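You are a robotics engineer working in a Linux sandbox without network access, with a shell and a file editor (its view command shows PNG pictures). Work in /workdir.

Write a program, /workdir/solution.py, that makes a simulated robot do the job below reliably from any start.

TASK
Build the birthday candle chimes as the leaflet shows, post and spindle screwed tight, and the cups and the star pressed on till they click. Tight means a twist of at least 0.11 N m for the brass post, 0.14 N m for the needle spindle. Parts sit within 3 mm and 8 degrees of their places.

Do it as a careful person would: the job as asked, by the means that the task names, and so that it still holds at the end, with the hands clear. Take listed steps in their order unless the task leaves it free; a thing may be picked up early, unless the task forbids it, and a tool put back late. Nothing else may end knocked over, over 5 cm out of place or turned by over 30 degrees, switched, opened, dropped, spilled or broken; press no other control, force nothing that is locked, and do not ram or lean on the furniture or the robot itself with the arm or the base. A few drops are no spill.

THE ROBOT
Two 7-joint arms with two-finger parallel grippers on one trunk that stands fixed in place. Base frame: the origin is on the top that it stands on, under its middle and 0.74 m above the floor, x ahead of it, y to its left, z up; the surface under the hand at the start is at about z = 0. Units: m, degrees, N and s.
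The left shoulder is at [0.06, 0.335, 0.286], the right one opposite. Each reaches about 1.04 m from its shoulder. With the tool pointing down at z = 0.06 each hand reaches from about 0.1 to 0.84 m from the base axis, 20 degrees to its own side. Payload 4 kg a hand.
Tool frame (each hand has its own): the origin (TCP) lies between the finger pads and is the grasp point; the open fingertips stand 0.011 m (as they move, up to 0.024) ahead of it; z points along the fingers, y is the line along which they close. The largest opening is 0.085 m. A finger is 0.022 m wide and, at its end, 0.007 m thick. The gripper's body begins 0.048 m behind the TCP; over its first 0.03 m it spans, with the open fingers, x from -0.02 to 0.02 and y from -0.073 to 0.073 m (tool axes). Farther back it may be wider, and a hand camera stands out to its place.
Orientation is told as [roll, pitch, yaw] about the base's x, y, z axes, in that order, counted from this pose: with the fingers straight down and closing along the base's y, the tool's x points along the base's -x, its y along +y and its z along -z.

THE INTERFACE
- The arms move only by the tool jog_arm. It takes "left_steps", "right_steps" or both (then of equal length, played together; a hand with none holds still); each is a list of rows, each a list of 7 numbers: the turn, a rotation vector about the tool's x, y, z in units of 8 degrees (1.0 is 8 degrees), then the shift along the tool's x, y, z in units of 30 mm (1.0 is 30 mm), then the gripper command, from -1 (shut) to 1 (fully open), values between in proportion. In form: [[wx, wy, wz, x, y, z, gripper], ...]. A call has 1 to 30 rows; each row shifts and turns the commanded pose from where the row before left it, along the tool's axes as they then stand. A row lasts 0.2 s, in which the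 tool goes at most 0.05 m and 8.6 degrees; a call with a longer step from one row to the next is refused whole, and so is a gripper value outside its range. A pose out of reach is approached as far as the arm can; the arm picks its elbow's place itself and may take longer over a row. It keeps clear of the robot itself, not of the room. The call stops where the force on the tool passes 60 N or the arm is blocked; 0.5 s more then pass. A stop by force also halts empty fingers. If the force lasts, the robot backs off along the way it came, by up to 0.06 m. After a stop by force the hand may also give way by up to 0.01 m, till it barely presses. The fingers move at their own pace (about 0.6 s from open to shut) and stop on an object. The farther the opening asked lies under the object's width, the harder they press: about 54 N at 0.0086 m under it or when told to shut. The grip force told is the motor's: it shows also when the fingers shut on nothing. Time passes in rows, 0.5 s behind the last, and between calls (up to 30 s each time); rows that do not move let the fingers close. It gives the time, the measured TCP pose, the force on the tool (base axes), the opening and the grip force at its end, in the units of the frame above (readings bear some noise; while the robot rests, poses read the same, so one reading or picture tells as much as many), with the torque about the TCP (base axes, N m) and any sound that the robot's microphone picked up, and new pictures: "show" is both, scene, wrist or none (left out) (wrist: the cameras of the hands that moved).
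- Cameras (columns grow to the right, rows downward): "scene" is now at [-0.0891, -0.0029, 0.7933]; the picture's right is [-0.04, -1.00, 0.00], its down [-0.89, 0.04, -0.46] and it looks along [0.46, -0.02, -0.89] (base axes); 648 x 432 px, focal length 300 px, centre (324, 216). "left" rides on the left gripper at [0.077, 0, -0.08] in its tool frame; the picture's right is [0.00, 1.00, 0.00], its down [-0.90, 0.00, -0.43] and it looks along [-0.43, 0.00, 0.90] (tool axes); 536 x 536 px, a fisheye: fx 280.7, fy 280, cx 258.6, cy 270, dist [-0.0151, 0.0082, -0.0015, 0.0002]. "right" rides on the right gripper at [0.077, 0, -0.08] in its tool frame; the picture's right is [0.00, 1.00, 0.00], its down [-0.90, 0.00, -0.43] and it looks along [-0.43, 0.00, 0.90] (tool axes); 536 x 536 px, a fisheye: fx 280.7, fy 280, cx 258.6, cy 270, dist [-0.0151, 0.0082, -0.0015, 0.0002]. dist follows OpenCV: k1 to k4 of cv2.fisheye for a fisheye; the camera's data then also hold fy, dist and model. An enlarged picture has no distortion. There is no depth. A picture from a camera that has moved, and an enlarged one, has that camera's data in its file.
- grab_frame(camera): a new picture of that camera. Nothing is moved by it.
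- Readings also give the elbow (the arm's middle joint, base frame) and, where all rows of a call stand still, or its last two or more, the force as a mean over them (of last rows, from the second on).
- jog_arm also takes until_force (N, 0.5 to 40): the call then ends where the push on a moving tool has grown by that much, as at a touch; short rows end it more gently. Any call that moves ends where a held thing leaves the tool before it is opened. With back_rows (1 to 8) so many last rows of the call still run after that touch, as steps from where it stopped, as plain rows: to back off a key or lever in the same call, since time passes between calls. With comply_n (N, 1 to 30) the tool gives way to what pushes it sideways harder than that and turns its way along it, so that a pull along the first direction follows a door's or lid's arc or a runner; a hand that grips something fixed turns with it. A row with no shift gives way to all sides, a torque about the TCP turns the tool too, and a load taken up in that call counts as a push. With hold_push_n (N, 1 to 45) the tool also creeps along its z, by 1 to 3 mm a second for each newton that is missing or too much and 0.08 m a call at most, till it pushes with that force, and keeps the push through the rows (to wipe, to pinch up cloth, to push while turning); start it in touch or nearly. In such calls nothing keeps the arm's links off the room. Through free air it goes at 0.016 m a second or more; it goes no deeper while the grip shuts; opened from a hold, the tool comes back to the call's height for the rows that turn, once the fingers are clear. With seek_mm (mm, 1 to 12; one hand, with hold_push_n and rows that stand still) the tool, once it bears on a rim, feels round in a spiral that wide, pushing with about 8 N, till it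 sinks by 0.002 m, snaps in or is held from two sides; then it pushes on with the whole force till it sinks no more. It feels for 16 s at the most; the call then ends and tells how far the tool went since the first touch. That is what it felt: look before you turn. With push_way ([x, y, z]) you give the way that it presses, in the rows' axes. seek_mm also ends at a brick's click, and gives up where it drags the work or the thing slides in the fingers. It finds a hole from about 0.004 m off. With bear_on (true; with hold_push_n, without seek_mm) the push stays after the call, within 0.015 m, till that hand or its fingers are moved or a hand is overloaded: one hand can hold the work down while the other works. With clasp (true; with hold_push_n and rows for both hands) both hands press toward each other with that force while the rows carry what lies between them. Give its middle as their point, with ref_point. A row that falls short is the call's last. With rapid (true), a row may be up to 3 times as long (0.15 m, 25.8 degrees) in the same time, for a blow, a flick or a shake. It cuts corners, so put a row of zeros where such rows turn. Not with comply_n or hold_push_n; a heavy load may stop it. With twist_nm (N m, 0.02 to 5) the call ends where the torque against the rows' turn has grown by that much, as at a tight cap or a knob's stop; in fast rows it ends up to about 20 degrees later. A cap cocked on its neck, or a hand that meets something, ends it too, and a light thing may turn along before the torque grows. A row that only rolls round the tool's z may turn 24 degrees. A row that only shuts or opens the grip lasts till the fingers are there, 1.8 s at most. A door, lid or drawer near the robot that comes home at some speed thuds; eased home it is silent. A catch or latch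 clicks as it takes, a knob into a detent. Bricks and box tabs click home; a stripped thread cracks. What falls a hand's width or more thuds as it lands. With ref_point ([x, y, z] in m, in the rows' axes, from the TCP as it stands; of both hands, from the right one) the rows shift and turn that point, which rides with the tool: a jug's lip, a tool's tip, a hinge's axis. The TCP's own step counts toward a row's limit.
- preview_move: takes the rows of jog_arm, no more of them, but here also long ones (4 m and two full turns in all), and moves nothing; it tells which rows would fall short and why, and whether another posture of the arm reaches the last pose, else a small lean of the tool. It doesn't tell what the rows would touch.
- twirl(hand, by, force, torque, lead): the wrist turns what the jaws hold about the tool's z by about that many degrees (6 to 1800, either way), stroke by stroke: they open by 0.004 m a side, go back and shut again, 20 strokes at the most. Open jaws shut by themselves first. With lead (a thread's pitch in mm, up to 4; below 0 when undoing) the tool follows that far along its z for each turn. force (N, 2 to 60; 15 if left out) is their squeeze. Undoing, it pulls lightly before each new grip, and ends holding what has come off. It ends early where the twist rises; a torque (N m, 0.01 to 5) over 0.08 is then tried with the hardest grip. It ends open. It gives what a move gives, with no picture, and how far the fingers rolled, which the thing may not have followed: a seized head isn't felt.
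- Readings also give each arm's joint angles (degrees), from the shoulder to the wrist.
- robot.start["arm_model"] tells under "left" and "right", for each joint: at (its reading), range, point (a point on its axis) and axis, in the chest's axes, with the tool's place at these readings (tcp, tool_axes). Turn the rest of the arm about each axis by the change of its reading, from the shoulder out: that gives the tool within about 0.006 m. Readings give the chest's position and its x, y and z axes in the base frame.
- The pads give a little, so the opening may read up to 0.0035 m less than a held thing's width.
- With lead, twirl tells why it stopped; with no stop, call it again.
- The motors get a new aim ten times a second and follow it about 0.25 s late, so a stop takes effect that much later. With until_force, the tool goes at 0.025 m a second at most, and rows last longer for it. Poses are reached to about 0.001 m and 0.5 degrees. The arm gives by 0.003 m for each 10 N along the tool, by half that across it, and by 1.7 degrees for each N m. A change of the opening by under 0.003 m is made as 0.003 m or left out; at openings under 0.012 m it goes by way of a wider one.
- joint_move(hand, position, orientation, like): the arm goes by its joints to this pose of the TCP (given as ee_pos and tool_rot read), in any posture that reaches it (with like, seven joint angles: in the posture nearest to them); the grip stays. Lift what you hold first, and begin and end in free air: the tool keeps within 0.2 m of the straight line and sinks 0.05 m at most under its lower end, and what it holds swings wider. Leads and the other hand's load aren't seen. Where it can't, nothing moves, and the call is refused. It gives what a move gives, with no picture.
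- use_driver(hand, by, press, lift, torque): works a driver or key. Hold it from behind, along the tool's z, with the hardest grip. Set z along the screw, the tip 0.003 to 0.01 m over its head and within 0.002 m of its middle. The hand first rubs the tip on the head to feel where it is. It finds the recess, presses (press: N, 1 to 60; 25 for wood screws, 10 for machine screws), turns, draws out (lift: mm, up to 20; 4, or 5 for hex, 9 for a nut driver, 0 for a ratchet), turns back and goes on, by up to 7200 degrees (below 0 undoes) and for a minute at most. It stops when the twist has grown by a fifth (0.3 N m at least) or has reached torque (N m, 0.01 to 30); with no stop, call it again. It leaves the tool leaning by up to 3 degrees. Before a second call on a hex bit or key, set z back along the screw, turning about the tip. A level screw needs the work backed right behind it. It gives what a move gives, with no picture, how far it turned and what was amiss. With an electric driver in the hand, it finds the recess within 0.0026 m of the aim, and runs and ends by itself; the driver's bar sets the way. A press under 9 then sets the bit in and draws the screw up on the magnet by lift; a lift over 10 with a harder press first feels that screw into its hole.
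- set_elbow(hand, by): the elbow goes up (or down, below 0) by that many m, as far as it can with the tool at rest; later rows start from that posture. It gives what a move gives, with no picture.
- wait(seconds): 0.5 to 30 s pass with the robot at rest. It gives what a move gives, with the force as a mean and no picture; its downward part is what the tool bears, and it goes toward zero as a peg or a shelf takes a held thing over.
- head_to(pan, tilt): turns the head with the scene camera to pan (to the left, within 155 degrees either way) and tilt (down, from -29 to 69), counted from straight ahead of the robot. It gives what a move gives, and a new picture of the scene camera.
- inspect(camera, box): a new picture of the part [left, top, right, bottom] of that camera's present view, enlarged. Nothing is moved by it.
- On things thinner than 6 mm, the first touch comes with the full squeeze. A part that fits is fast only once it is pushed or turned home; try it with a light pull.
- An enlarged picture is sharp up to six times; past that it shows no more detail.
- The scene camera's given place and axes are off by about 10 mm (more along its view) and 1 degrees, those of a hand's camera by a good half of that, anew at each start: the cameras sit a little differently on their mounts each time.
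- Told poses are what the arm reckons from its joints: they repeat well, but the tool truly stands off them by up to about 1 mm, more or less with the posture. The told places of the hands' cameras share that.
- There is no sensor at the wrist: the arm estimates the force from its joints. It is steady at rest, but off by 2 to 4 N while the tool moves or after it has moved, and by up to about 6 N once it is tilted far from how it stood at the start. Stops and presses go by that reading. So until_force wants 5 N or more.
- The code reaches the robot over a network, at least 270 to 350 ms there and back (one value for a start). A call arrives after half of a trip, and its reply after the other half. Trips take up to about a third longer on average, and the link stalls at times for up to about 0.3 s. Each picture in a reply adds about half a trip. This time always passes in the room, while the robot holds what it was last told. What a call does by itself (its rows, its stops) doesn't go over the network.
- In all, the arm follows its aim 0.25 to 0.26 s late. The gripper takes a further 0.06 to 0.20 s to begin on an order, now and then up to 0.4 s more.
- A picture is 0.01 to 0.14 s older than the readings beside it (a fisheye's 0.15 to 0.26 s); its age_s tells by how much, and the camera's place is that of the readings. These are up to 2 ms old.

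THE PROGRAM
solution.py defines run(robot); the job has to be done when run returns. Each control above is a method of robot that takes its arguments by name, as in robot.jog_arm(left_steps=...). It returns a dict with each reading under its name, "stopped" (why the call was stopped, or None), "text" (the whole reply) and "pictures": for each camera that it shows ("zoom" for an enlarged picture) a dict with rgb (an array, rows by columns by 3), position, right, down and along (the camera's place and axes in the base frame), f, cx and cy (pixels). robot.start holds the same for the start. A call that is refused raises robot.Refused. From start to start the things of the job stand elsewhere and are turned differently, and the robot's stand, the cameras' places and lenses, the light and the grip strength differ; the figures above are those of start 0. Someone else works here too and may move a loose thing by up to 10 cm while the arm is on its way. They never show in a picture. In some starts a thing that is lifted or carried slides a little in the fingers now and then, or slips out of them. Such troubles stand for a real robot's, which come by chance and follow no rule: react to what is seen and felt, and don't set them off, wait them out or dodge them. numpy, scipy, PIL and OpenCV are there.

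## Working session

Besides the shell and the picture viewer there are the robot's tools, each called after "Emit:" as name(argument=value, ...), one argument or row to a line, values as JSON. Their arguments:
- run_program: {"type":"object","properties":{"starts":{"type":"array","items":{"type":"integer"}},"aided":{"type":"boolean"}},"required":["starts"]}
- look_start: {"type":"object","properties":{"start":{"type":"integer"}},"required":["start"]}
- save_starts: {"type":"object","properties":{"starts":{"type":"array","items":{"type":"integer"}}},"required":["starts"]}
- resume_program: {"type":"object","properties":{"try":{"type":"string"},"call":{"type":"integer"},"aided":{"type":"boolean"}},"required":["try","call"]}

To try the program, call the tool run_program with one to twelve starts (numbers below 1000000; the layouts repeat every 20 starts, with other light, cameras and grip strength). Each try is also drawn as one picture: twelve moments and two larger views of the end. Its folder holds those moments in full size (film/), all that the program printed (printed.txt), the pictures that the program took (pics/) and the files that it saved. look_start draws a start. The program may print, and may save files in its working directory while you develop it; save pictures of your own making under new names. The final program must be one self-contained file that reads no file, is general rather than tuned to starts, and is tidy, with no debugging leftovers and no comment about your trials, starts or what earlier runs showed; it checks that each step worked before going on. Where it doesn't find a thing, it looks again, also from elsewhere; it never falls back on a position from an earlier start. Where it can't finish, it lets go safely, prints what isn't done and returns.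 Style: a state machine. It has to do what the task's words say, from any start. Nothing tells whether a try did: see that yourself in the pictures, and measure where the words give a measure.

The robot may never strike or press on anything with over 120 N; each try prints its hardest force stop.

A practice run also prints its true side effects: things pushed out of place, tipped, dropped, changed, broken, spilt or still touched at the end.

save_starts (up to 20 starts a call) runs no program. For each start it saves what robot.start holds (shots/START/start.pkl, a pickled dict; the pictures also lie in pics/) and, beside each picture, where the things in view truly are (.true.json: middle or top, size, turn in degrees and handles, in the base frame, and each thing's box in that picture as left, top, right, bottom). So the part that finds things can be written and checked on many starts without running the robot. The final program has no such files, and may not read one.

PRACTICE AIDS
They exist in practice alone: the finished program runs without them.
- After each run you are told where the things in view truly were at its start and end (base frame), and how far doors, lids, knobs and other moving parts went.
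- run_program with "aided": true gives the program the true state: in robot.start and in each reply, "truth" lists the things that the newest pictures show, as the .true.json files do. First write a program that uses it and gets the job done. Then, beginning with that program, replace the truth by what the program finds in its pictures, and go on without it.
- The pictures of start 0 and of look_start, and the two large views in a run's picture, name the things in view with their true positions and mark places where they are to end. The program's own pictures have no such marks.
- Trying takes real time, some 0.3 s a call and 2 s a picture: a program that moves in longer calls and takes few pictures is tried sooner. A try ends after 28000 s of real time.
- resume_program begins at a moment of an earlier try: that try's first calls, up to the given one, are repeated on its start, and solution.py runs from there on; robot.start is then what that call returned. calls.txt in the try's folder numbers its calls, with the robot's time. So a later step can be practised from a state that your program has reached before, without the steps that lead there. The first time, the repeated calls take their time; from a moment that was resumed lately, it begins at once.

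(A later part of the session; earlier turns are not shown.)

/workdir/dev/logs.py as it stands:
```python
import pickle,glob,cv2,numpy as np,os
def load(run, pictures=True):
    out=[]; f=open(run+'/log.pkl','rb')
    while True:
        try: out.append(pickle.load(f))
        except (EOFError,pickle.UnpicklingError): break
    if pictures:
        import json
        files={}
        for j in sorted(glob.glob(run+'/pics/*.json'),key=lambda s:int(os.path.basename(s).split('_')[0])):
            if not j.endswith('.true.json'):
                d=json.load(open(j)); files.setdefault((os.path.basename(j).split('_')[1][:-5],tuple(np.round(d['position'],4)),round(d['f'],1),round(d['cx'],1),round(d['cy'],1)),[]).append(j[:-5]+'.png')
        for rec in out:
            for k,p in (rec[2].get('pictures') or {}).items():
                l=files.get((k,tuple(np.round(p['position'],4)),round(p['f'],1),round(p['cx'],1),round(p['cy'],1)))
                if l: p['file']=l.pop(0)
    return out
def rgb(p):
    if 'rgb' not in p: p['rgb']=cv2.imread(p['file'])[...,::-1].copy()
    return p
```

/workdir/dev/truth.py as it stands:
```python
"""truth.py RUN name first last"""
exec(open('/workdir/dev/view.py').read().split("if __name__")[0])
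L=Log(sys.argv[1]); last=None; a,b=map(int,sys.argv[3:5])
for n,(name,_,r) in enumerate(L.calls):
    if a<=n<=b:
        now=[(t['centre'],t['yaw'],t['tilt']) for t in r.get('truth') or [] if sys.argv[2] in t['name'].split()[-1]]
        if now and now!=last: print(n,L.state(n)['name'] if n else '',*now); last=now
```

```bash
cd /workdir; export OMP_NUM_THREADS=1; for s in 80 84 85 86; do echo == $s; cat runs/029_start$s/printed.txt; python3 dev/truth.py 029_start$s base 0 2000 | head -30; done; python3 dev/truth.py 029_start84 bracket 0 2000
```

```text
== 80
tighten: the spindle is not where it was
pick: the bell has left the fingers
end 1341s pos1 cup4 can4 bra1 spi1 bel2 whe1 sta1
0  ([0.216, 0.05, 0.019], 171.0, 0)
100 screw ([0.216, 0.049, 0.019], 171.0, 0)
481 insert ([0.217, 0.05, 0.019], 172.0, 0)
498 screw ([0.217, 0.051, 0.019], 172.0, 0)
503 screw ([0.219, 0.052, 0.019], 173.0, 0)
508 screw ([0.217, 0.052, 0.019], 171.0, 0)
513 screw ([0.217, 0.052, 0.019], 170.0, 0)
518 screw ([0.218, 0.054, 0.019], 170.0, 0)
523 screw ([0.218, 0.055, 0.019], 171.0, 0)
527 screw ([0.218, 0.054, 0.019], 171.0, 0)
528 screw ([0.217, 0.06, 0.019], 168.0, 0)
== 84
insert: the bell has left the fingers
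end 1303s pos1 cup4 can4 bra1 spi1 bel2 whe1 sta1
0  ([0.177, 0.052, 0.019], -156.0, 0)
101 screw ([0.176, 0.053, 0.019], -156.0, 0)
111 screw ([0.176, 0.052, 0.019], -156.0, 0)
115 screw ([0.176, 0.053, 0.019], -156.0, 0)
116 screw ([0.176, 0.052, 0.019], -156.0, 0)
472 screw ([0.176, 0.053, 0.019], -156.0, 0)
482 screw ([0.177, 0.053, 0.019], -157.0, 0)
497 screw ([0.177, 0.054, 0.019], -156.0, 0)
== 85
carry: the cup has left the fingers
end 1289s pos1 cup4 can4 bra1 spi1 bel2 whe1 sta1
0  ([0.253, 0.047, 0.019], -178.0, 0)
109 screw ([0.253, 0.046, 0.019], -178.0, 0)
256 press ([0.253, 0.046, 0.019], -179.0, 0)
526 screw ([0.252, 0.047, 0.019], -179.0, 0)
541 screw ([0.252, 0.048, 0.02], -180.0, 0)
542 screw ([0.252, 0.048, 0.019], -180.0, 0)
546 screw ([0.256, 0.048, 0.019], 177.0, 0)
551 screw ([0.249, 0.05, 0.02], 164.0, 0)
552 screw ([0.249, 0.05, 0.019], 164.0, 0)
556 screw ([0.255, 0.043, 0.019], 151.0, 0)
561 screw ([0.25, 0.051, 0.019], 142.0, 0)
562 screw ([0.249, 0.051, 0.019], 142.0, 0)
580 tighten ([0.25, 0.051, 0.019], 142.0, 0)
== 86
approach: the cup is no longer there
pick: the cup has left the fingers
pick: the cup has left the fingers
end 1563s pos1 cup4 can4 bra1 spi1 bel2 whe1 sta1
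0  ([0.358, -0.059, 0.019], -14.0, 0)
98 screw ([0.357, -0.059, 0.019], -14.0, 0)
103 screw ([0.355, -0.059, 0.019], -14.0, 0)
113 screw ([0.355, -0.059, 0.019], -15.0, 0)
393 press ([0.356, -0.059, 0.019], -15.0, 0)
590 screw ([0.355, -0.06, 0.019], -16.0, 0)
595 screw ([0.354, -0.059, 0.019], -16.0, 0)
610 screw ([0.353, -0.059, 0.019], -17.0, 0)
0  ([0.265, -0.16, 0.039], -87.0, 0)
417 pick ([0.265, -0.161, 0.069], -87.0, 0)
419 carry ([0.174, 0.054, 0.165], -66.0, 1)
420 carry ([0.175, 0.054, 0.165], -66.0, 1)
421 insert ([0.175, 0.054, 0.155], -66.0, 1)
422 insert ([0.175, 0.054, 0.154], -66.0, 1)
423 insert ([0.175, 0.054, 0.155], -66.0, 1)
424 insert ([0.175, 0.052, 0.142], -66.0, 0)
425 insert ([0.176, 0.052, 0.142], -66.0, 1)
426 insert ([0.176, 0.052, 0.123], -63.0, 0)
472 screw ([0.177, 0.052, 0.123], -63.0, 0)
473 screw ([0.176, 0.053, 0.123], -63.0, 0)
476 screw ([0.176, 0.052, 0.123], -63.0, 0)
477 screw ([0.177, 0.053, 0.123], -63.0, 0)
497 screw ([0.177, 0.054, 0.123], -63.0, 0)
498 screw ([0.178, 0.054, 0.123], -63.0, 0)
580 pick ([0.178, 0.054, 0.123], -62.0, 0)
591 insert ([0.178, 0.054, 0.123], -59.0, 0)
```

```bash
cd /workdir; export OMP_NUM_THREADS=1; python3 dev/truth.py 029_start85 spindle 500 600; python3 dev/calls.py 029_start85 508 590 | cut -c1-200 | grep -v inspect
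```

```text
500 approach ([0.138, -0.107, 0.008], -123.0, 97)
504 pick ([0.139, -0.106, 0.008], -123.0, 97)
505 pick ([0.139, -0.106, 0.039], -123.0, 97)
506 carry ([0.139, -0.106, 0.038], -123.0, 97)
507 carry ([0.252, 0.046, 0.198], 52.0, 1)
508 carry ([0.253, 0.046, 0.198], 52.0, 1)
509 insert ([0.253, 0.046, 0.182], 52.0, 1)
511 insert ([0.253, 0.046, 0.183], 52.0, 1)
512 insert ([0.252, 0.047, 0.171], 52.0, 1)
513 insert ([0.253, 0.046, 0.164], 52.0, 0)
514 insert ([0.253, 0.046, 0.164], 49.0, 0)
526 screw ([0.253, 0.047, 0.163], 131.0, 0)
527 screw ([0.252, 0.047, 0.163], 131.0, 0)
530 screw ([0.252, 0.046, 0.163], 131.0, 0)
531 screw ([0.252, 0.047, 0.163], -149.0, 0)
536 screw ([0.252, 0.047, 0.162], -68.0, 0)
541 screw ([0.253, 0.048, 0.162], 13.0, 1)
542 screw ([0.252, 0.048, 0.161], 13.0, 0)
545 screw ([0.252, 0.047, 0.161], 13.0, 0)
546 screw ([0.256, 0.048, 0.16], 99.0, 0)
547 screw ([0.256, 0.048, 0.16], 98.0, 0)
551 screw ([0.25, 0.05, 0.16], 180.0, 1)
552 screw ([0.249, 0.05, 0.159], 180.0, 0)
555 screw ([0.249, 0.05, 0.16], 180.0, 0)
556 screw ([0.255, 0.043, 0.159], -99.0, 0)
561 screw ([0.25, 0.051, 0.158], 27.0, 0)
562 screw ([0.249, 0.051, 0.158], 27.0, 0)
577 tighten ([0.25, 0.051, 0.158], 27.0, 0)
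579 tighten ([0.25, 0.051, 0.158], 25.0, 0)
580 tighten ([0.25, 0.051, 0.158], 24.0, 0)
581 tighten ([0.25, 0.051, 0.158], 23.0, 0)
582 tighten ([0.25, 0.051, 0.158], 22.0, 0)
583 tighten ([0.25, 0.051, 0.158], 20.0, 0)
584 tighten ([0.25, 0.051, 0.158], 19.0, 0)
509 jog_arm l 2r d=[-13.4 -0.1 7.7] w=[-0.0 -0.0 0.0] g15.0  t863 p=[268.7 56.5 157.4] r=[0.6 60.1 32.4] F=[-0.9 4.4 2.4] Tz=0.67 w22.0/38
512 jog_arm l 2r d=[-10.4 1.0 5.4] w=[-0.1 -1.5 -0.2] g15.0  t866 p=[268.8 57.5 146.7] r=[0.1 58.5 31.9] F=[-1.1 2.8 1.2] Tz=0.43 w22.0/38
513 jog_arm l 8r d=[-9.4 0.2 5.8] w=[-0.2 0.1 -0.4] g15.0 {until_force: 6} t868 p=[268.7 57.4 139.8] r=[1.1 58.8 32.9] F=[0.6 4.8 2.5] Tz=0.66 w22.0/38 STOP stopped in row 8 (left hand): the force on 
514 jog_arm l 5r d=[0.0 0.0 0.0] w=[0.0 0.0 0.0] g15.0 {hold_push_n: 8 seek_mm: 3} t875 p=[269.2 56.8 139.5] r=[0.5 59.1 30.2] F=[-0.8 3.8 2.3] Tz=0.67 w22.0/38 STOP stopped in row 5 (left hand): it s
515 jog_arm l 1r d=[0.0 0.0 0.0] w=[0.0 0.0 0.0] g31.0  t876 p=[269.2 56.9 139.4] r=[0.5 59.1 30.2] F=[-0.8 4.5 2.0] Tz=0.64 w31.6/0
516 jog_arm l 3r d=[0.0 0.0 -35.0] w=[-0.0 0.0 0.0] g31.0  t878 p=[295.6 72.0 157.8] r=[0.5 59.0 30.2] F=[-1.5 3.2 2.9] Tz=0.4 w31.6/0
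518 jog_arm l 1r d=[0.0 0.0 0.0] w=[0.0 0.0 0.0] g20.8  t879 p=[295.3 71.8 157.5] r=[0.6 59.1 30.2] F=[-1.5 3.3 3.0] Tz=0.4 w20.4/0
519 preview l 9r d=[119.0 2.8 36.0] w=[-13.7 -56.9 27.7] g20.8 every row is in reach
520 jog_arm l 15r d=[121.0 2.0 35.9] w=[-13.7 -56.9 27.7] g20.8  t884 p=[252.8 48.6 215.2] r=[-0.1 0.0 1.8] F=[0.8 0.9 2.0] Tz=0.2 w20.4/0
522 jog_arm l 15r d=[-0.9 -2.3 35.7] w=[-0.1 -0.0 -0.3] g20.8 {until_force: 8} t888 p=[254.4 46.1 178.9] r=[0.0 0.0 2.3] F=[0.6 -0.4 3.2] Tz=0.19 w20.4/0
523 jog_arm l 11r d=[0.0 0.0 0.0] w=[0.0 0.0 -251.3] g20.8  t892 p=[253.8 46.0 179.3] r=[0.1 -0.2 -106.2] F=[-0.6 2.1 0.2] Tz=0.28 w20.4/0
524 jog_arm l 1r d=[0.3 -0.2 -0.2] w=[0.1 0.2 0.0] g20.8  t893 p=[254.2 45.9 179.4] r=[-0.2 0.2 -106.5] F=[-0.2 1.2 -1.3] Tz=0.08 w20.4/0
525 jog_arm l 1r d=[0.0 0.0 0.0] w=[0.0 0.0 0.0] g0.0  t895 p=[253.2 46.6 179.3] r=[-0.3 0.2 -106.5] F=[-2.3 0.6 0.3] Tz=0.04 w6.0/38
526 jog_arm l 13r d=[0.0 0.0 1.0] w=[0.0 0.0 279.9] g0.0  t899 p=[253.5 45.5 177.7] r=[-0.1 -0.1 -26.5] F=[-1.5 -1.3 0.0] Tz=0.13 w6.0/39
527 jog_arm l 1r d=[0.0 0.0 0.0] w=[0.0 0.0 0.0] g20.8  t901 p=[253.8 45.6 177.7] r=[-0.2 -0.1 -26.4] F=[1.1 -0.4 0.6] Tz=0.06 w20.8/0
528 jog_arm l 10r d=[0.0 0.0 0.0] w=[0.0 0.0 -228.1] g20.8  t904 p=[254.4 46.4 178.1] r=[-0.2 0.0 -157.7] F=[0.0 0.2 -1.1] Tz=0.12 w20.8/0
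529 jog_arm l 1r d=[-0.6 -0.2 -0.6] w=[-0.2 -0.0 -0.0] g20.8  t906 p=[253.2 46.5 178.1] r=[-0.3 0.0 -158.0] F=[0.8 1.1 0.4] Tz=0.03 w20.8/0
530 jog_arm l 1r d=[0.0 0.0 0.0] w=[0.0 0.0 0.0] g0.0  t907 p=[253.0 46.8 178.9] r=[-0.3 0.0 -158.0] F=[-1.0 2.9 1.6] Tz=0.07 w6.0/38
531 jog_arm l 13r d=[0.0 0.0 1.0] w=[0.0 0.0 279.9] g0.0  t911 p=[252.5 46.0 177.5] r=[-0.1 -0.3 -78.2] F=[-2.6 -1.0 1.1] Tz=0.25 w6.0/38
532 jog_arm l 1r d=[0.0 0.0 0.0] w=[0.0 0.0 0.0] g20.8  t913 p=[252.5 46.0 177.5] r=[-0.1 -0.3 -78.6] F=[1.4 1.7 -0.1] Tz=0.22 w20.8/0
533 jog_arm l 12r d=[0.0 0.0 0.0] w=[0.0 0.0 -269.9] g20.8  t918 p=[253.4 46.7 177.4] r=[0.0 0.4 -168.1] F=[0.3 0.5 2.7] Tz=0.15 w20.8/0
534 jog_arm l 1r d=[0.3 0.4 -0.6] w=[-0.0 -0.4 0.0] g20.8  t919 p=[253.7 46.7 177.7] r=[-0.1 -0.1 -168.2] F=[0.6 1.5 0.6] Tz=0.13 w20.8/0
535 jog_arm l 1r d=[0.0 0.0 0.0] w=[0.0 0.0 0.0] g0.0  t920 p=[253.4 47.5 178.5] r=[-0.2 -0.1 -168.1] F=[-0.7 5.4 1.8] Tz=0.19 w6.0/38
536 jog_arm l 13r d=[0.0 0.0 1.0] w=[0.0 0.0 279.9] g0.0  t925 p=[252.8 46.5 176.9] r=[-0.4 0.0 -88.2] F=[-5.4 4.8 1.3] Tz=0.2 w6.0/38
537 jog_arm l 1r d=[0.0 0.0 0.0] w=[0.0 0.0 0.0] g20.8  t927 p=[253.0 46.5 176.9] r=[-0.3 -0.1 -88.4] F=[0.9 1.2 0.8] Tz=0.0 w20.8/0
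538 jog_arm l 12r d=[0.0 0.0 0.0] w=[0.0 0.0 -278.3] g20.8  t931 p=[253.5 45.5 177.3] r=[0.3 0.0 -169.4] F=[0.3 0.5 1.8] Tz=0.18 w20.8/0
539 jog_arm l 1r d=[0.4 -0.8 0.0] w=[0.3 0.0 -0.0] g20.8  t932 p=[253.4 46.8 176.9] r=[-0.3 -0.1 -169.7] F=[0.7 0.2 1.5] Tz=0.1 w20.8/0
540 jog_arm l 1r d=[0.0 0.0 0.0] w=[0.0 0.0 0.0] g0.0  t933 p=[253.4 47.8 176.6] r=[-0.4 -0.1 -169.6] F=[0.3 3.9 0.1] Tz=0.16 w6.0/38
541 jog_arm l 13r d=[0.0 0.0 1.0] w=[0.0 0.0 279.9] g0.0  t938 p=[253.9 47.1 175.7] r=[-0.5 0.1 -89.7] F=[-5.1 3.1 0.7] Tz=0.37 w6.0/39
542 jog_arm l 1r d=[0.0 0.0 0.0] w=[0.0 0.0 0.0] g20.8  t940 p=[253.0 47.3 175.3] r=[-0.2 0.0 -89.5] F=[-0.9 2.0 0.5] Tz=0.37 w20.8/0
543 jog_arm l 12r d=[0.0 0.0 0.0] w=[0.0 0.0 -278.8] g20.8  t944 p=[253.4 46.7 176.2] r=[-0.1 -0.2 -170.8] F=[0.2 0.6 -0.4] Tz=0.25 w20.8/0
544 jog_arm l 1r d=[0.3 0.4 -0.3] w=[-0.1 0.2 0.0] g20.8  t945 p=[253.6 47.2 176.1] r=[-0.2 -0.3 -170.5] F=[-0.1 1.8 1.3] Tz=0.15 w20.8/0
545 jog_arm l 1r d=[0.0 0.0 0.0] w=[0.0 0.0 0.0] g0.0  t946 p=[254.6 48.3 175.8] r=[-0.4 -0.3 -170.5] F=[1.4 5.3 2.0] Tz=0.08 w6.0/38
546 jog_arm l 13r d=[0.0 0.0 1.0] w=[0.0 0.0 279.9] g0.0  t950 p=[256.3 48.6 174.3] r=[0.1 0.2 -90.4] F=[2.2 6.4 1.2] Tz=0.18 w6.0/38
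547 jog_arm l 1r d=[0.0 0.0 0.0] w=[0.0 0.0 0.0] g20.8  t952 p=[256.6 48.8 174.5] r=[0.1 -0.1 -90.9] F=[0.9 1.1 -0.7] Tz=0.13 w20.8/0
548 jog_arm l 12r d=[0.0 0.0 0.0] w=[0.0 0.0 -280.4] g20.8  t957 p=[254.1 46.4 175.4] r=[0.0 0.0 -170.3] F=[1.0 2.2 0.4] Tz=0.2 w20.8/0
549 jog_arm l 1r d=[-0.4 -0.0 -0.4] w=[0.0 0.0 0.0] g20.8  t958 p=[254.2 46.7 175.4] r=[-0.1 -0.1 -170.4] F=[1.0 2.2 0.5] Tz=0.2 w20.8/0
550 jog_arm l 1r d=[0.0 0.0 0.0] w=[0.0 0.0 0.0] g0.0  t960 p=[254.3 47.8 175.4] r=[-0.3 -0.1 -169.8] F=[-1.0 4.5 0.7] Tz=0.38 w6.0/38
551 jog_arm l 13r d=[0.0 0.0 1.0] w=[0.0 0.0 279.9] g0.0  t964 p=[250.8 46.6 174.5] r=[-0.7 0.2 -89.9] F=[-9.2 -0.7 1.0] Tz=0.09 w6.0/38
552 jog_arm l 1r d=[0.0 0.0 0.0] w=[0.0 0.0 0.0] g20.8  t966 p=[249.5 46.3 173.8] r=[-0.3 0.2 -90.0] F=[0.9 -1.4 4.4] Tz=0.14 w20.8/0
553 jog_arm l 12r d=[0.0 0.0 0.0] w=[0.0 0.0 -278.7] g20.8  t970 p=[254.1 46.8 175.1] r=[-0.1 0.1 -171.3] F=[-0.5 0.3 0.2] Tz=0.15 w20.8/0
554 jog_arm l 1r d=[-0.4 0.4 0.1] w=[-0.1 -0.1 0.0] g20.8  t971 p=[253.1 46.4 175.0] r=[-0.2 0.0 -171.6] F=[0.4 -0.5 -0.2] Tz=0.15 w20.8/0
555 jog_arm l 1r d=[0.0 0.0 0.0] w=[0.0 0.0 0.0] g0.0  t973 p=[252.5 50.6 174.5] r=[-0.6 -0.1 -171.1] F=[-0.6 10.1 2.2] Tz=0.06 w6.0/38
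556 jog_arm l 13r d=[0.0 0.0 1.0] w=[0.0 0.0 279.9] g0.0  t977 p=[255.4 45.3 173.0] r=[0.1 0.0 -91.1] F=[2.4 -0.8 1.2] Tz=0.09 w6.0/38
557 jog_arm l 1r d=[0.0 0.0 0.0] w=[0.0 0.0 0.0] g20.8  t979 p=[255.4 45.2 173.0] r=[0.1 0.1 -91.1] F=[-1.2 2.4 1.1] Tz=0.08 w20.8/0
558 jog_arm l 12r d=[0.0 0.0 0.0] w=[0.0 0.0 -280.4] g20.8  t983 p=[253.9 45.6 173.4] r=[0.1 0.0 -170.6] F=[-1.3 2.5 0.7] Tz=0.22 w20.8/0
559 jog_arm l 1r d=[-0.0 -0.8 -0.9] w=[0.1 -0.0 0.0] g20.8  t984 p=[253.6 47.1 174.7] r=[0.1 -0.1 -170.7] F=[0.7 1.3 1.6] Tz=0.2 w20.8/0
560 jog_arm l 1r d=[0.0 0.0 0.0] w=[0.0 0.0 0.0] g0.0  t986 p=[254.1 44.2 174.4] r=[0.1 0.0 -170.9] F=[1.2 -4.0 2.1] Tz=0.06 w6.0/38
561 jog_arm l 13r d=[0.0 0.0 1.0] w=[0.0 0.0 279.9] g0.0  t990 p=[250.6 48.9 173.8] r=[-0.4 0.4 -90.7] F=[-8.4 5.5 3.4] Tz=0.24 w6.0/38
562 jog_arm l 1r d=[0.0 0.0 0.0] w=[0.0 0.0 0.0] g20.8  t992 p=[250.0 49.3 173.4] r=[-0.2 0.4 -90.8] F=[2.3 0.6 3.0] Tz=0.18 w20.8/0
563 jog_arm l 4r d=[-0.0 -0.0 -60.0] w=[0.0 0.0 -0.0] g20.8  t994 p=[253.6 47.2 234.1] r=[-0.2 0.3 -90.7] F=[1.9 0.7 -0.4] Tz=0.04 w20.8/0
564 jog_arm l 1r d=[1.6 -3.4 0.7] w=[-0.0 0.1 0.1] g20.8  t995 p=[249.7 48.5 233.0] r=[-0.2 0.4 -90.8] F=[2.3 0.8 0.0] Tz=0.1 w20.8/0
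565 jog_arm l 1r d=[0.0 0.0 0.0] w=[0.0 0.0 0.0] g31.0  t997 p=[250.0 48.5 233.1] r=[-0.3 0.4 -90.8] F=[2.4 0.8 0.0] Tz=0.1 w30.8/0
566 jog_arm l 7r d=[1.2 -0.9 -166.9] w=[0.0 0.0 -0.0] g31.0  t999 p=[250.2 48.8 400.0] r=[-0.3 0.4 -90.7] F=[-2.8 0.6 -2.1] Tz=0.0 w30.8/0
567 joint_m l {position: [0.42 0.12 0.4] orientation: [0.0 0.0 148.87] like: [31.13 15.0 0.0 75.0 0.0 90.0 0.0]} t1008 p=[419.7 117.7 400.4] r=[0.1 -0.3 148.7] F=[-1.6 0.6 -0.3] Tz=0.06 w30.8/0
568 preview l 12r d=[-119.2 149.0 223.8] w=[-13.5 19.2 71.7] g31.0 every row is in reach
569 jog_arm l 16r d=[-119.2 149.0 223.8] w=[-13.5 19.2 71.7] g31.0  t1012 p=[260.2 69.4 173.1] r=[-0.5 25.1 76.9] F=[0.8 1.5 1.3] Tz=0.03 w30.8/0
571 jog_arm l 14r d=[-1.1 3.3 33.1] w=[-0.4 -0.1 -0.1] g31.0 {until_force: 8} t1017 p=[254.3 57.2 142.0] r=[0.2 24.8 77.2] F=[2.7 2.1 1.3] Tz=-0.01 w30.8/0
572 jog_arm l 1r d=[0.0 0.2 -0.6] w=[0.1 0.2 0.1] g31.0  t1018 p=[254.5 57.2 142.0] r=[0.2 24.8 77.2] F=[2.7 2.1 1.4] Tz=-0.01 w30.8/0
573 jog_arm l 1r d=[0.1 -0.1 -0.6] w=[-1.1 0.2 2.8] g31.0  t1019 p=[254.0 58.1 143.7] r=[-0.1 25.1 74.2] F=[1.2 1.1 1.5] Tz=-0.07 w30.8/0
574 jog_arm l 1r d=[0.0 -1.2 1.2] w=[-1.4 -0.1 2.8] g31.0  t1020 p=[255.2 57.2 141.9] r=[0.0 25.1 71.0] F=[0.1 1.6 2.3] Tz=0.13 w30.8/0
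575 jog_arm l 1r d=[0.3 -0.3 -0.6] w=[-1.2 -0.1 2.7] g31.0  t1021 p=[255.5 57.1 142.4] r=[-0.1 25.1 68.1] F=[2.5 0.9 1.1] Tz=0.1 w30.8/0
576 jog_arm l 1r d=[0.1 -0.5 -0.2] w=[-1.4 -0.1 2.8] g31.0  t1022 p=[255.9 56.9 143.3] r=[-0.1 25.1 64.9] F=[1.5 0.6 2.0] Tz=0.01 w30.8/0
577 jog_arm l 1r d=[0.0 0.0 0.0] w=[0.0 0.0 0.0] g13.0  t1024 p=[253.0 58.1 143.0] r=[0.3 25.2 64.8] F=[-3.8 5.2 1.9] Tz=0.17 w21.6/32
578 jog_arm l 1r d=[-1.1 -0.0 2.3] w=[0.0 -0.0 0.0] g13.0  t1025 p=[253.0 58.0 143.0] r=[0.3 25.0 64.7] F=[-4.5 5.9 7.3] Tz=0.2 w21.6/40
579 jog_arm l 1r d=[-0.1 -0.5 -0.1] w=[-1.3 -0.0 2.7] g13.0  t1026 p=[253.2 57.8 143.0] r=[0.4 24.8 62.2] F=[-3.8 6.4 9.7] Tz=0.22 w21.6/39
580 jog_arm l 1r d=[-0.2 -0.5 -0.1] w=[-1.3 -0.0 2.7] g13.0  t1027 p=[253.3 57.1 142.6] r=[0.4 24.9 59.1] F=[-6.6 4.4 8.4] Tz=0.37 w21.6/40
581 jog_arm l 1r d=[-0.2 -0.4 -0.1] w=[-1.3 -0.0 2.7] g13.0  t1028 p=[253.6 57.1 142.5] r=[0.2 25.1 56.0] F=[-6.2 4.4 8.5] Tz=0.32 w21.6/39
582 jog_arm l 1r d=[-0.2 -0.4 -0.1] w=[-1.3 -0.0 2.7] g13.0  t1029 p=[254.3 57.3 142.8] r=[0.2 25.1 53.5] F=[-6.0 4.6 8.1] Tz=0.55 w21.6/39
583 jog_arm l 1r d=[-0.2 -0.4 -0.1] w=[-1.3 -0.0 2.7] g13.0  t1030 p=[254.7 57.2 142.7] r=[0.2 25.1 50.4] F=[-7.7 2.7 8.4] Tz=0.56 w21.6/38
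584 jog_arm l 1r d=[-0.2 -0.4 -0.1] w=[-1.3 -0.0 2.7] g13.0  t1031 p=[255.1 57.1 142.6] r=[0.3 25.0 47.1] F=[-7.5 5.6 8.2] Tz=0.59 w22.0/38
585 jog_arm l 1r d=[1.1 0.0 -2.3] w=[-0.0 -0.0 -0.0] g13.0  t1032 p=[255.1 57.0 142.6] r=[0.2 25.0 47.0] F=[-7.1 4.9 3.2] Tz=0.54 w22.0/39
586 jog_arm l 1r d=[0.0 0.0 0.0] w=[0.0 0.0 0.0] g31.0  t1034 p=[255.0 57.0 142.6] r=[0.2 25.0 47.0] F=[-0.4 3.5 1.1] Tz=0.28 w30.8/0
587 jog_arm l 3r d=[0.0 0.0 -35.0] w=[0.0 0.0 -0.0] g31.0  t1035 p=[268.8 67.1 174.7] r=[0.1 24.9 47.0] F=[0.0 2.9 -1.0] Tz=0.24 w30.4/0
588 jog_arm l 1r d=[1.7 3.1 1.2] w=[-0.1 0.1 0.0] g31.0  t1036 p=[264.9 67.7 174.1] r=[0.0 24.9 47.0] F=[-1.0 0.8 0.5] Tz=0.14 w30.4/0
589 preview l 8r d=[-29.0 -30.6 -60.8] w=[-6.8 -23.7 32.0] g31.0 every row is in reach
590 jog_arm l 9r d=[-29.0 -30.6 -60.8] w=[-6.8 -23.7 32.0] g31.0  t1040 p=[332.4 75.3 228.0] r=[0.2 0.4 14.7] F=[0.9 1.1 1.3] Tz=0.17 w30.4/0
```

```bash
cd /workdir; export OMP_NUM_THREADS=1; python3 dev/truth.py 029_start80 spindle 470 600; python3 dev/calls.py 029_start80 476 540 | cut -c1-200 | grep -v inspect
```

```text
470 pick ([0.237, -0.42, 0.008], 13.0, 97)
471 pick ([0.237, -0.42, 0.038], 13.0, 97)
473 carry ([0.215, 0.046, 0.2], 33.0, 3)
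475 insert ([0.215, 0.046, 0.184], 33.0, 3)
476 insert ([0.215, 0.046, 0.183], 33.0, 3)
478 insert ([0.218, 0.05, 0.17], 33.0, 2)
479 insert ([0.217, 0.05, 0.171], 32.0, 1)
480 insert ([0.216, 0.049, 0.164], 34.0, 0)
481 insert ([0.217, 0.05, 0.164], 35.0, 0)
493 screw ([0.217, 0.05, 0.163], 115.0, 0)
498 screw ([0.218, 0.051, 0.163], -164.0, 0)
499 screw ([0.217, 0.051, 0.163], -165.0, 0)
503 screw ([0.219, 0.052, 0.162], -83.0, 0)
508 screw ([0.217, 0.052, 0.161], 3.0, 0)
512 screw ([0.217, 0.051, 0.161], 3.0, 0)
513 screw ([0.217, 0.052, 0.16], 83.0, 0)
514 screw ([0.217, 0.052, 0.16], 82.0, 0)
518 screw ([0.218, 0.053, 0.159], 165.0, 0)
519 screw ([0.218, 0.054, 0.159], 164.0, 0)
522 screw ([0.218, 0.053, 0.159], 164.0, 0)
523 screw ([0.218, 0.054, 0.159], -109.0, 0)
524 screw ([0.218, 0.055, 0.159], -109.0, 0)
527 screw ([0.218, 0.054, 0.159], -109.0, 0)
528 screw ([0.218, 0.059, 0.158], 45.0, 0)
529 screw ([0.217, 0.06, 0.158], 45.0, 0)
554 tighten ([0.217, 0.06, 0.158], 42.0, 0)
555 tighten ([0.217, 0.06, 0.158], 39.0, 0)
556 tighten ([0.217, 0.06, 0.158], 37.0, 0)
557 tighten ([0.217, 0.06, 0.158], 36.0, 0)
478 jog_arm l 2r d=[12.9 -2.1 3.0] w=[-1.0 -0.4 1.7] g15.0  t838 p=[235.5 58.3 145.4] r=[4.1 -60.3 -162.1] F=[0.1 -1.0 -0.9] Tz=-0.02 w22.0/30
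479 jog_arm l 1r d=[-0.5 0.0 0.2] w=[-0.0 -0.2 -0.0] g15.0  t839 p=[234.3 58.2 146.4] r=[4.1 -60.2 -162.1] F=[-1.0 -0.8 -0.9] Tz=-0.07 w22.0/29
480 jog_arm l 8r d=[9.6 -0.0 4.6] w=[-0.0 -0.3 -0.0] g15.0 {until_force: 6} t841 p=[234.6 57.6 139.2] r=[3.6 -60.8 -161.6] F=[-1.9 -0.8 0.3] Tz=-0.1 w22.0/29 STOP stopped in row 8 (left hand): the for
481 jog_arm l 5r d=[0.0 0.0 0.0] w=[0.0 0.0 0.0] g15.0 {hold_push_n: 8 seek_mm: 3} t859 p=[235.0 58.6 138.3] r=[2.6 -61.9 -159.6] F=[-0.3 5.9 10.1] Tz=-0.3 w21.6/29
482 jog_arm l 1r d=[0.0 0.0 0.0] w=[0.0 0.0 0.0] g30.6  t860 p=[235.0 58.7 138.2] r=[2.7 -61.9 -159.7] F=[0.6 0.2 1.3] Tz=-0.19 w30.8/0
483 jog_arm l 3r d=[-0.0 -0.0 -35.0] w=[0.0 0.0 -0.0] g30.6  t862 p=[263.9 69.4 152.3] r=[3.2 -61.4 -159.6] F=[-1.2 -0.6 0.5] Tz=-0.2 w30.8/0
485 jog_arm l 1r d=[0.0 0.0 0.0] w=[0.0 0.0 0.0] g20.8  t864 p=[263.6 69.3 152.1] r=[3.2 -61.4 -159.6] F=[-1.2 -0.5 0.6] Tz=-0.19 w20.8/0
486 preview l 10r d=[-141.5 6.0 42.3] w=[31.0 50.0 60.1] g20.8 every row is in reach
487 jog_arm l 22r d=[-143.5 8.6 41.4] w=[31.0 50.0 60.1] g20.8  t869 p=[216.8 51.1 215.0] r=[0.0 0.1 142.0] F=[1.6 1.6 0.4] Tz=0.22 w20.8/0
489 jog_arm l 15r d=[0.8 1.6 35.5] w=[0.0 -0.1 -0.1] g20.8 {until_force: 8} t874 p=[216.5 49.3 178.8] r=[0.0 0.1 142.0] F=[0.5 0.8 0.5] Tz=0.32 w20.8/0
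490 jog_arm l 5r d=[0.0 0.0 0.0] w=[0.0 0.0 -109.0] g20.8  t876 p=[216.5 49.0 179.0] r=[0.0 0.0 -108.7] F=[-0.4 0.7 0.5] Tz=0.21 w20.8/0
491 jog_arm l 1r d=[0.3 -0.2 -0.5] w=[0.0 0.0 -0.0] g20.8  t877 p=[216.3 49.4 179.1] r=[-0.1 0.0 -108.8] F=[-0.6 0.6 0.1] Tz=0.09 w20.8/0
492 jog_arm l 1r d=[0.0 0.0 0.0] w=[0.0 0.0 0.0] g0.0  t879 p=[216.4 49.4 179.1] r=[0.0 0.0 -108.8] F=[-0.2 0.4 -0.1] Tz=0.09 w6.0/47
493 jog_arm l 13r d=[0.0 0.0 1.0] w=[0.0 0.0 279.9] g0.0  t883 p=[216.5 48.7 178.3] r=[-0.2 -0.3 -29.1] F=[-0.3 -1.0 -0.7] Tz=0.28 w6.0/48
494 jog_arm l 1r d=[0.0 0.0 0.0] w=[0.0 0.0 0.0] g20.8  t884 p=[216.9 49.6 178.1] r=[0.1 0.4 -28.7] F=[1.4 1.5 -1.1] Tz=0.08 w20.8/0
495 jog_arm l 10r d=[0.0 0.0 0.0] w=[0.0 0.0 -222.4] g20.8  t888 p=[215.7 49.8 178.8] r=[-0.1 -0.2 -166.3] F=[0.5 2.5 0.4] Tz=-0.04 w20.8/0
496 jog_arm l 1r d=[0.6 0.6 0.0] w=[-0.1 0.2 0.0] g20.8  t889 p=[216.4 49.8 178.4] r=[-0.1 0.3 -166.5] F=[0.2 1.8 1.5] Tz=0.12 w20.8/0
497 jog_arm l 1r d=[0.0 0.0 0.0] w=[0.0 0.0 0.0] g0.0  t890 p=[217.4 50.1 178.5] r=[-0.2 0.3 -166.5] F=[0.2 4.9 1.7] Tz=0.07 w6.0/47
498 jog_arm l 13r d=[0.0 0.0 1.0] w=[0.0 0.0 279.9] g0.0  t895 p=[216.5 49.7 177.4] r=[0.0 -0.1 -86.4] F=[-3.0 2.6 0.4] Tz=0.09 w6.0/47
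499 jog_arm l 1r d=[0.0 0.0 0.0] w=[0.0 0.0 0.0] g20.8  t897 p=[216.6 49.8 177.4] r=[-0.1 -0.2 -86.8] F=[1.8 1.1 0.7] Tz=0.05 w20.8/0
500 jog_arm l 12r d=[0.0 0.0 0.0] w=[0.0 0.0 -274.6] g20.8  t902 p=[216.6 48.3 178.1] r=[0.1 0.3 -171.4] F=[0.0 0.9 -1.1] Tz=0.04 w20.8/0
501 jog_arm l 1r d=[-0.0 -1.0 0.1] w=[0.1 -0.3 -0.0] g20.8  t903 p=[217.2 50.2 177.1] r=[-0.1 -0.4 -171.6] F=[-0.2 0.3 -1.5] Tz=0.11 w20.8/0
502 jog_arm l 1r d=[0.0 0.0 0.0] w=[0.0 0.0 0.0] g0.0  t904 p=[216.8 51.4 177.1] r=[-0.2 -0.4 -171.6] F=[-1.0 3.1 -1.4] Tz=0.16 w6.0/47
503 jog_arm l 13r d=[0.0 0.0 1.0] w=[0.0 0.0 279.9] g0.0  t909 p=[217.5 49.9 175.9] r=[-0.1 -0.2 -91.6] F=[2.0 1.0 -0.2] Tz=0.17 w6.0/47
504 jog_arm l 1r d=[0.0 0.0 0.0] w=[0.0 0.0 0.0] g20.8  t910 p=[216.4 49.7 175.9] r=[0.0 0.3 -91.6] F=[0.3 1.3 -0.3] Tz=-0.08 w20.8/0
505 jog_arm l 12r d=[0.0 0.0 0.0] w=[0.0 0.0 -278.2] g20.8  t914 p=[216.8 49.6 176.0] r=[-0.2 0.0 -173.2] F=[0.7 0.5 2.6] Tz=0.0 w20.8/0
506 jog_arm l 1r d=[-0.4 0.2 -1.3] w=[-0.2 -0.0 0.0] g20.8  t915 p=[217.0 49.8 177.3] r=[-0.2 -0.1 -173.4] F=[1.6 0.9 2.1] Tz=0.07 w20.8/0
507 jog_arm l 1r d=[0.0 0.0 0.0] w=[0.0 0.0 0.0] g0.0  t917 p=[215.7 52.0 176.8] r=[-0.2 -0.2 -173.3] F=[0.8 5.3 0.4] Tz=0.08 w6.0/47
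508 jog_arm l 13r d=[0.0 0.0 1.0] w=[0.0 0.0 279.9] g0.0  t921 p=[215.3 47.5 175.7] r=[-0.2 -0.4 -93.1] F=[-1.6 -5.0 0.1] Tz=0.17 w6.0/47
509 jog_arm l 1r d=[0.0 0.0 0.0] w=[0.0 0.0 0.0] g20.8  t923 p=[215.2 47.4 175.7] r=[-0.1 -0.4 -93.1] F=[0.8 0.8 0.2] Tz=0.2 w20.8/0
510 jog_arm l 12r d=[0.0 0.0 0.0] w=[0.0 0.0 -279.7] g20.8  t928 p=[216.3 50.8 176.4] r=[0.1 0.0 -173.6] F=[2.0 1.2 0.4] Tz=0.06 w20.8/0
511 jog_arm l 1r d=[-0.0 1.5 -0.1] w=[0.1 -0.0 0.0] g20.8  t929 p=[216.6 49.4 176.2] r=[0.1 0.0 -173.7] F=[1.0 2.0 -0.3] Tz=-0.14 w20.8/0
512 jog_arm l 1r d=[0.0 0.0 0.0] w=[0.0 0.0 0.0] g0.0  t930 p=[216.0 51.8 176.1] r=[-0.3 -0.1 -173.5] F=[0.3 6.5 0.9] Tz=0.09 w6.0/47
513 jog_arm l 13r d=[0.0 0.0 1.0] w=[0.0 0.0 279.9] g0.0  t934 p=[216.1 50.1 175.0] r=[-0.2 0.1 -93.6] F=[-5.8 6.9 0.0] Tz=0.14 w6.0/47
514 jog_arm l 1r d=[0.0 0.0 0.0] w=[0.0 0.0 0.0] g20.8  t937 p=[216.4 50.2 175.1] r=[-0.2 0.0 -94.0] F=[-0.3 2.4 0.3] Tz=0.0 w20.8/0
515 jog_arm l 12r d=[0.0 0.0 0.0] w=[0.0 0.0 -280.0] g20.8  t941 p=[216.4 48.0 175.7] r=[0.3 0.1 -173.1] F=[0.3 1.3 0.2] Tz=0.18 w20.8/0
516 jog_arm l 1r d=[0.2 -1.3 -0.1] w=[0.3 -0.1 0.0] g20.8  t942 p=[217.1 49.9 175.4] r=[-0.4 -0.4 -173.3] F=[-0.3 1.0 1.4] Tz=-0.07 w20.8/0
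517 jog_arm l 1r d=[0.0 0.0 0.0] w=[0.0 0.0 0.0] g0.0  t943 p=[216.7 52.4 175.2] r=[-0.5 -0.5 -173.1] F=[0.2 5.3 1.8] Tz=0.18 w6.0/48
518 jog_arm l 13r d=[0.0 0.0 1.0] w=[0.0 0.0 279.9] g0.0  t948 p=[216.9 51.1 174.1] r=[-0.2 0.3 -93.5] F=[-4.1 5.0 -0.3] Tz=0.2 w6.0/48
519 jog_arm l 1r d=[0.0 0.0 0.0] w=[0.0 0.0 0.0] g20.8  t949 p=[217.2 51.1 174.1] r=[-0.1 0.2 -93.5] F=[-0.2 0.3 -0.6] Tz=0.13 w20.8/0
520 jog_arm l 12r d=[0.0 0.0 0.0] w=[0.0 0.0 -279.1] g20.8  t954 p=[216.5 49.5 174.7] r=[-0.3 -0.1 -173.9] F=[0.3 1.5 2.1] Tz=0.02 w20.8/0
521 jog_arm l 1r d=[-0.1 0.2 -0.3] w=[-0.3 0.1 -0.0] g20.8  t955 p=[216.9 50.7 174.1] r=[0.0 -0.4 -174.1] F=[-0.1 0.8 1.8] Tz=0.05 w20.8/0
522 jog_arm l 1r d=[0.0 0.0 0.0] w=[0.0 0.0 0.0] g0.0  t956 p=[216.4 53.6 173.8] r=[-0.3 -0.5 -173.9] F=[-0.4 9.1 3.1] Tz=0.02 w6.0/47
523 jog_arm l 13r d=[0.0 0.0 1.0] w=[0.0 0.0 279.9] g0.0  t961 p=[216.5 51.4 172.8] r=[-0.1 0.1 -93.7] F=[0.2 3.6 0.1] Tz=0.04 w6.0/47
524 jog_arm l 1r d=[0.0 0.0 0.0] w=[0.0 0.0 0.0] g20.8  t962 p=[216.7 50.1 173.6] r=[-0.1 0.1 -93.7] F=[-0.3 2.1 -0.1] Tz=0.06 w20.8/0
525 jog_arm l 12r d=[0.0 0.0 0.0] w=[0.0 0.0 -279.3] g20.8  t966 p=[217.0 49.9 173.2] r=[-0.1 0.0 -174.4] F=[-0.2 1.3 -0.4] Tz=0.06 w20.8/0
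526 jog_arm l 1r d=[-0.6 0.5 -1.1] w=[-0.1 -0.0 0.0] g20.8  t967 p=[216.4 50.0 174.6] r=[0.0 -0.1 -174.5] F=[0.7 2.0 -0.2] Tz=0.01 w20.8/0
527 jog_arm l 1r d=[0.0 0.0 0.0] w=[0.0 0.0 0.0] g0.0  t968 p=[215.6 54.2 174.4] r=[-0.5 -0.1 -174.3] F=[0.2 11.9 1.7] Tz=0.09 w6.0/47
528 jog_arm l 13r d=[0.0 0.0 1.0] w=[0.0 0.0 279.9] g0.0  t973 p=[216.0 52.5 174.3] r=[-0.4 0.5 -94.5] F=[-3.8 9.8 1.4] Tz=0.14 w6.0/48
529 jog_arm l 1r d=[0.0 0.0 0.0] w=[0.0 0.0 0.0] g20.8  t975 p=[216.0 53.2 173.9] r=[-0.3 0.4 -94.6] F=[0.4 1.3 -0.4] Tz=0.09 w20.8/0
530 jog_arm l 4r d=[-0.0 -0.0 -60.0] w=[-0.0 0.0 0.0] g20.8  t977 p=[216.1 49.5 233.9] r=[-0.2 -0.1 -94.5] F=[0.5 1.1 -0.4] Tz=0.0 w20.8/0
531 jog_arm l 1r d=[3.3 -0.1 -0.0] w=[0.1 0.5 0.1] g20.8  t978 p=[216.2 52.5 233.2] r=[-0.3 0.4 -94.6] F=[-0.6 1.6 0.4] Tz=0.02 w20.8/0
532 jog_arm l 1r d=[0.0 0.0 0.0] w=[0.0 0.0 0.0] g31.0  t979 p=[216.2 53.4 233.2] r=[-0.2 0.4 -94.6] F=[-0.2 1.5 0.6] Tz=0.07 w30.8/0
533 jog_arm l 7r d=[1.2 -0.6 -166.8] w=[0.0 0.0 0.0] g31.0  t982 p=[216.6 53.2 400.9] r=[-0.2 0.3 -94.5] F=[-1.1 0.7 0.9] Tz=-0.09 w30.8/0
534 joint_m l {position: [0.41 0.1 0.4] orientation: [0.0 0.0 146.54] like: [33.46 15.0 0.0 75.0 0.0 90.0 0.0]} t990 p=[410.4 103.7 400.3] r=[-0.1 -0.2 146.3] F=[-0.1 1.4 -0.1] Tz=0.08 w30.8/0
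535 preview l 12r d=[-126.2 163.2 226.8] w=[-14.7 18.0 79.2] g31.0 every row is in reach
536 jog_arm l 26r d=[-120.8 164.0 227.8] w=[-14.7 18.0 79.2] g31.0  t998 p=[226.8 69.1 173.7] r=[-0.2 25.2 67.1] F=[-0.1 1.7 2.1] Tz=-0.01 w30.8/0
538 wait r {seconds: 1} t1000 p=[240.6 -710.5 359.7] r=[-0.1 -0.1 -179.7] F=[-0.8 0.8 -1.4] Tz=0.08 w31.2/0
539 jog_arm l 3r d=[21.3 -0.1 -45.2] w=[0.0 0.0 -0.0] g31.0  t1001 p=[226.5 69.1 223.9] r=[-0.3 25.2 67.1] F=[1.3 0.4 0.5] Tz=-0.23 w30.8/0
540 preview l 6r d=[-36.0 -37.4 -16.1] w=[-8.2 -23.4 37.1] g31.0 every row is in reach
```

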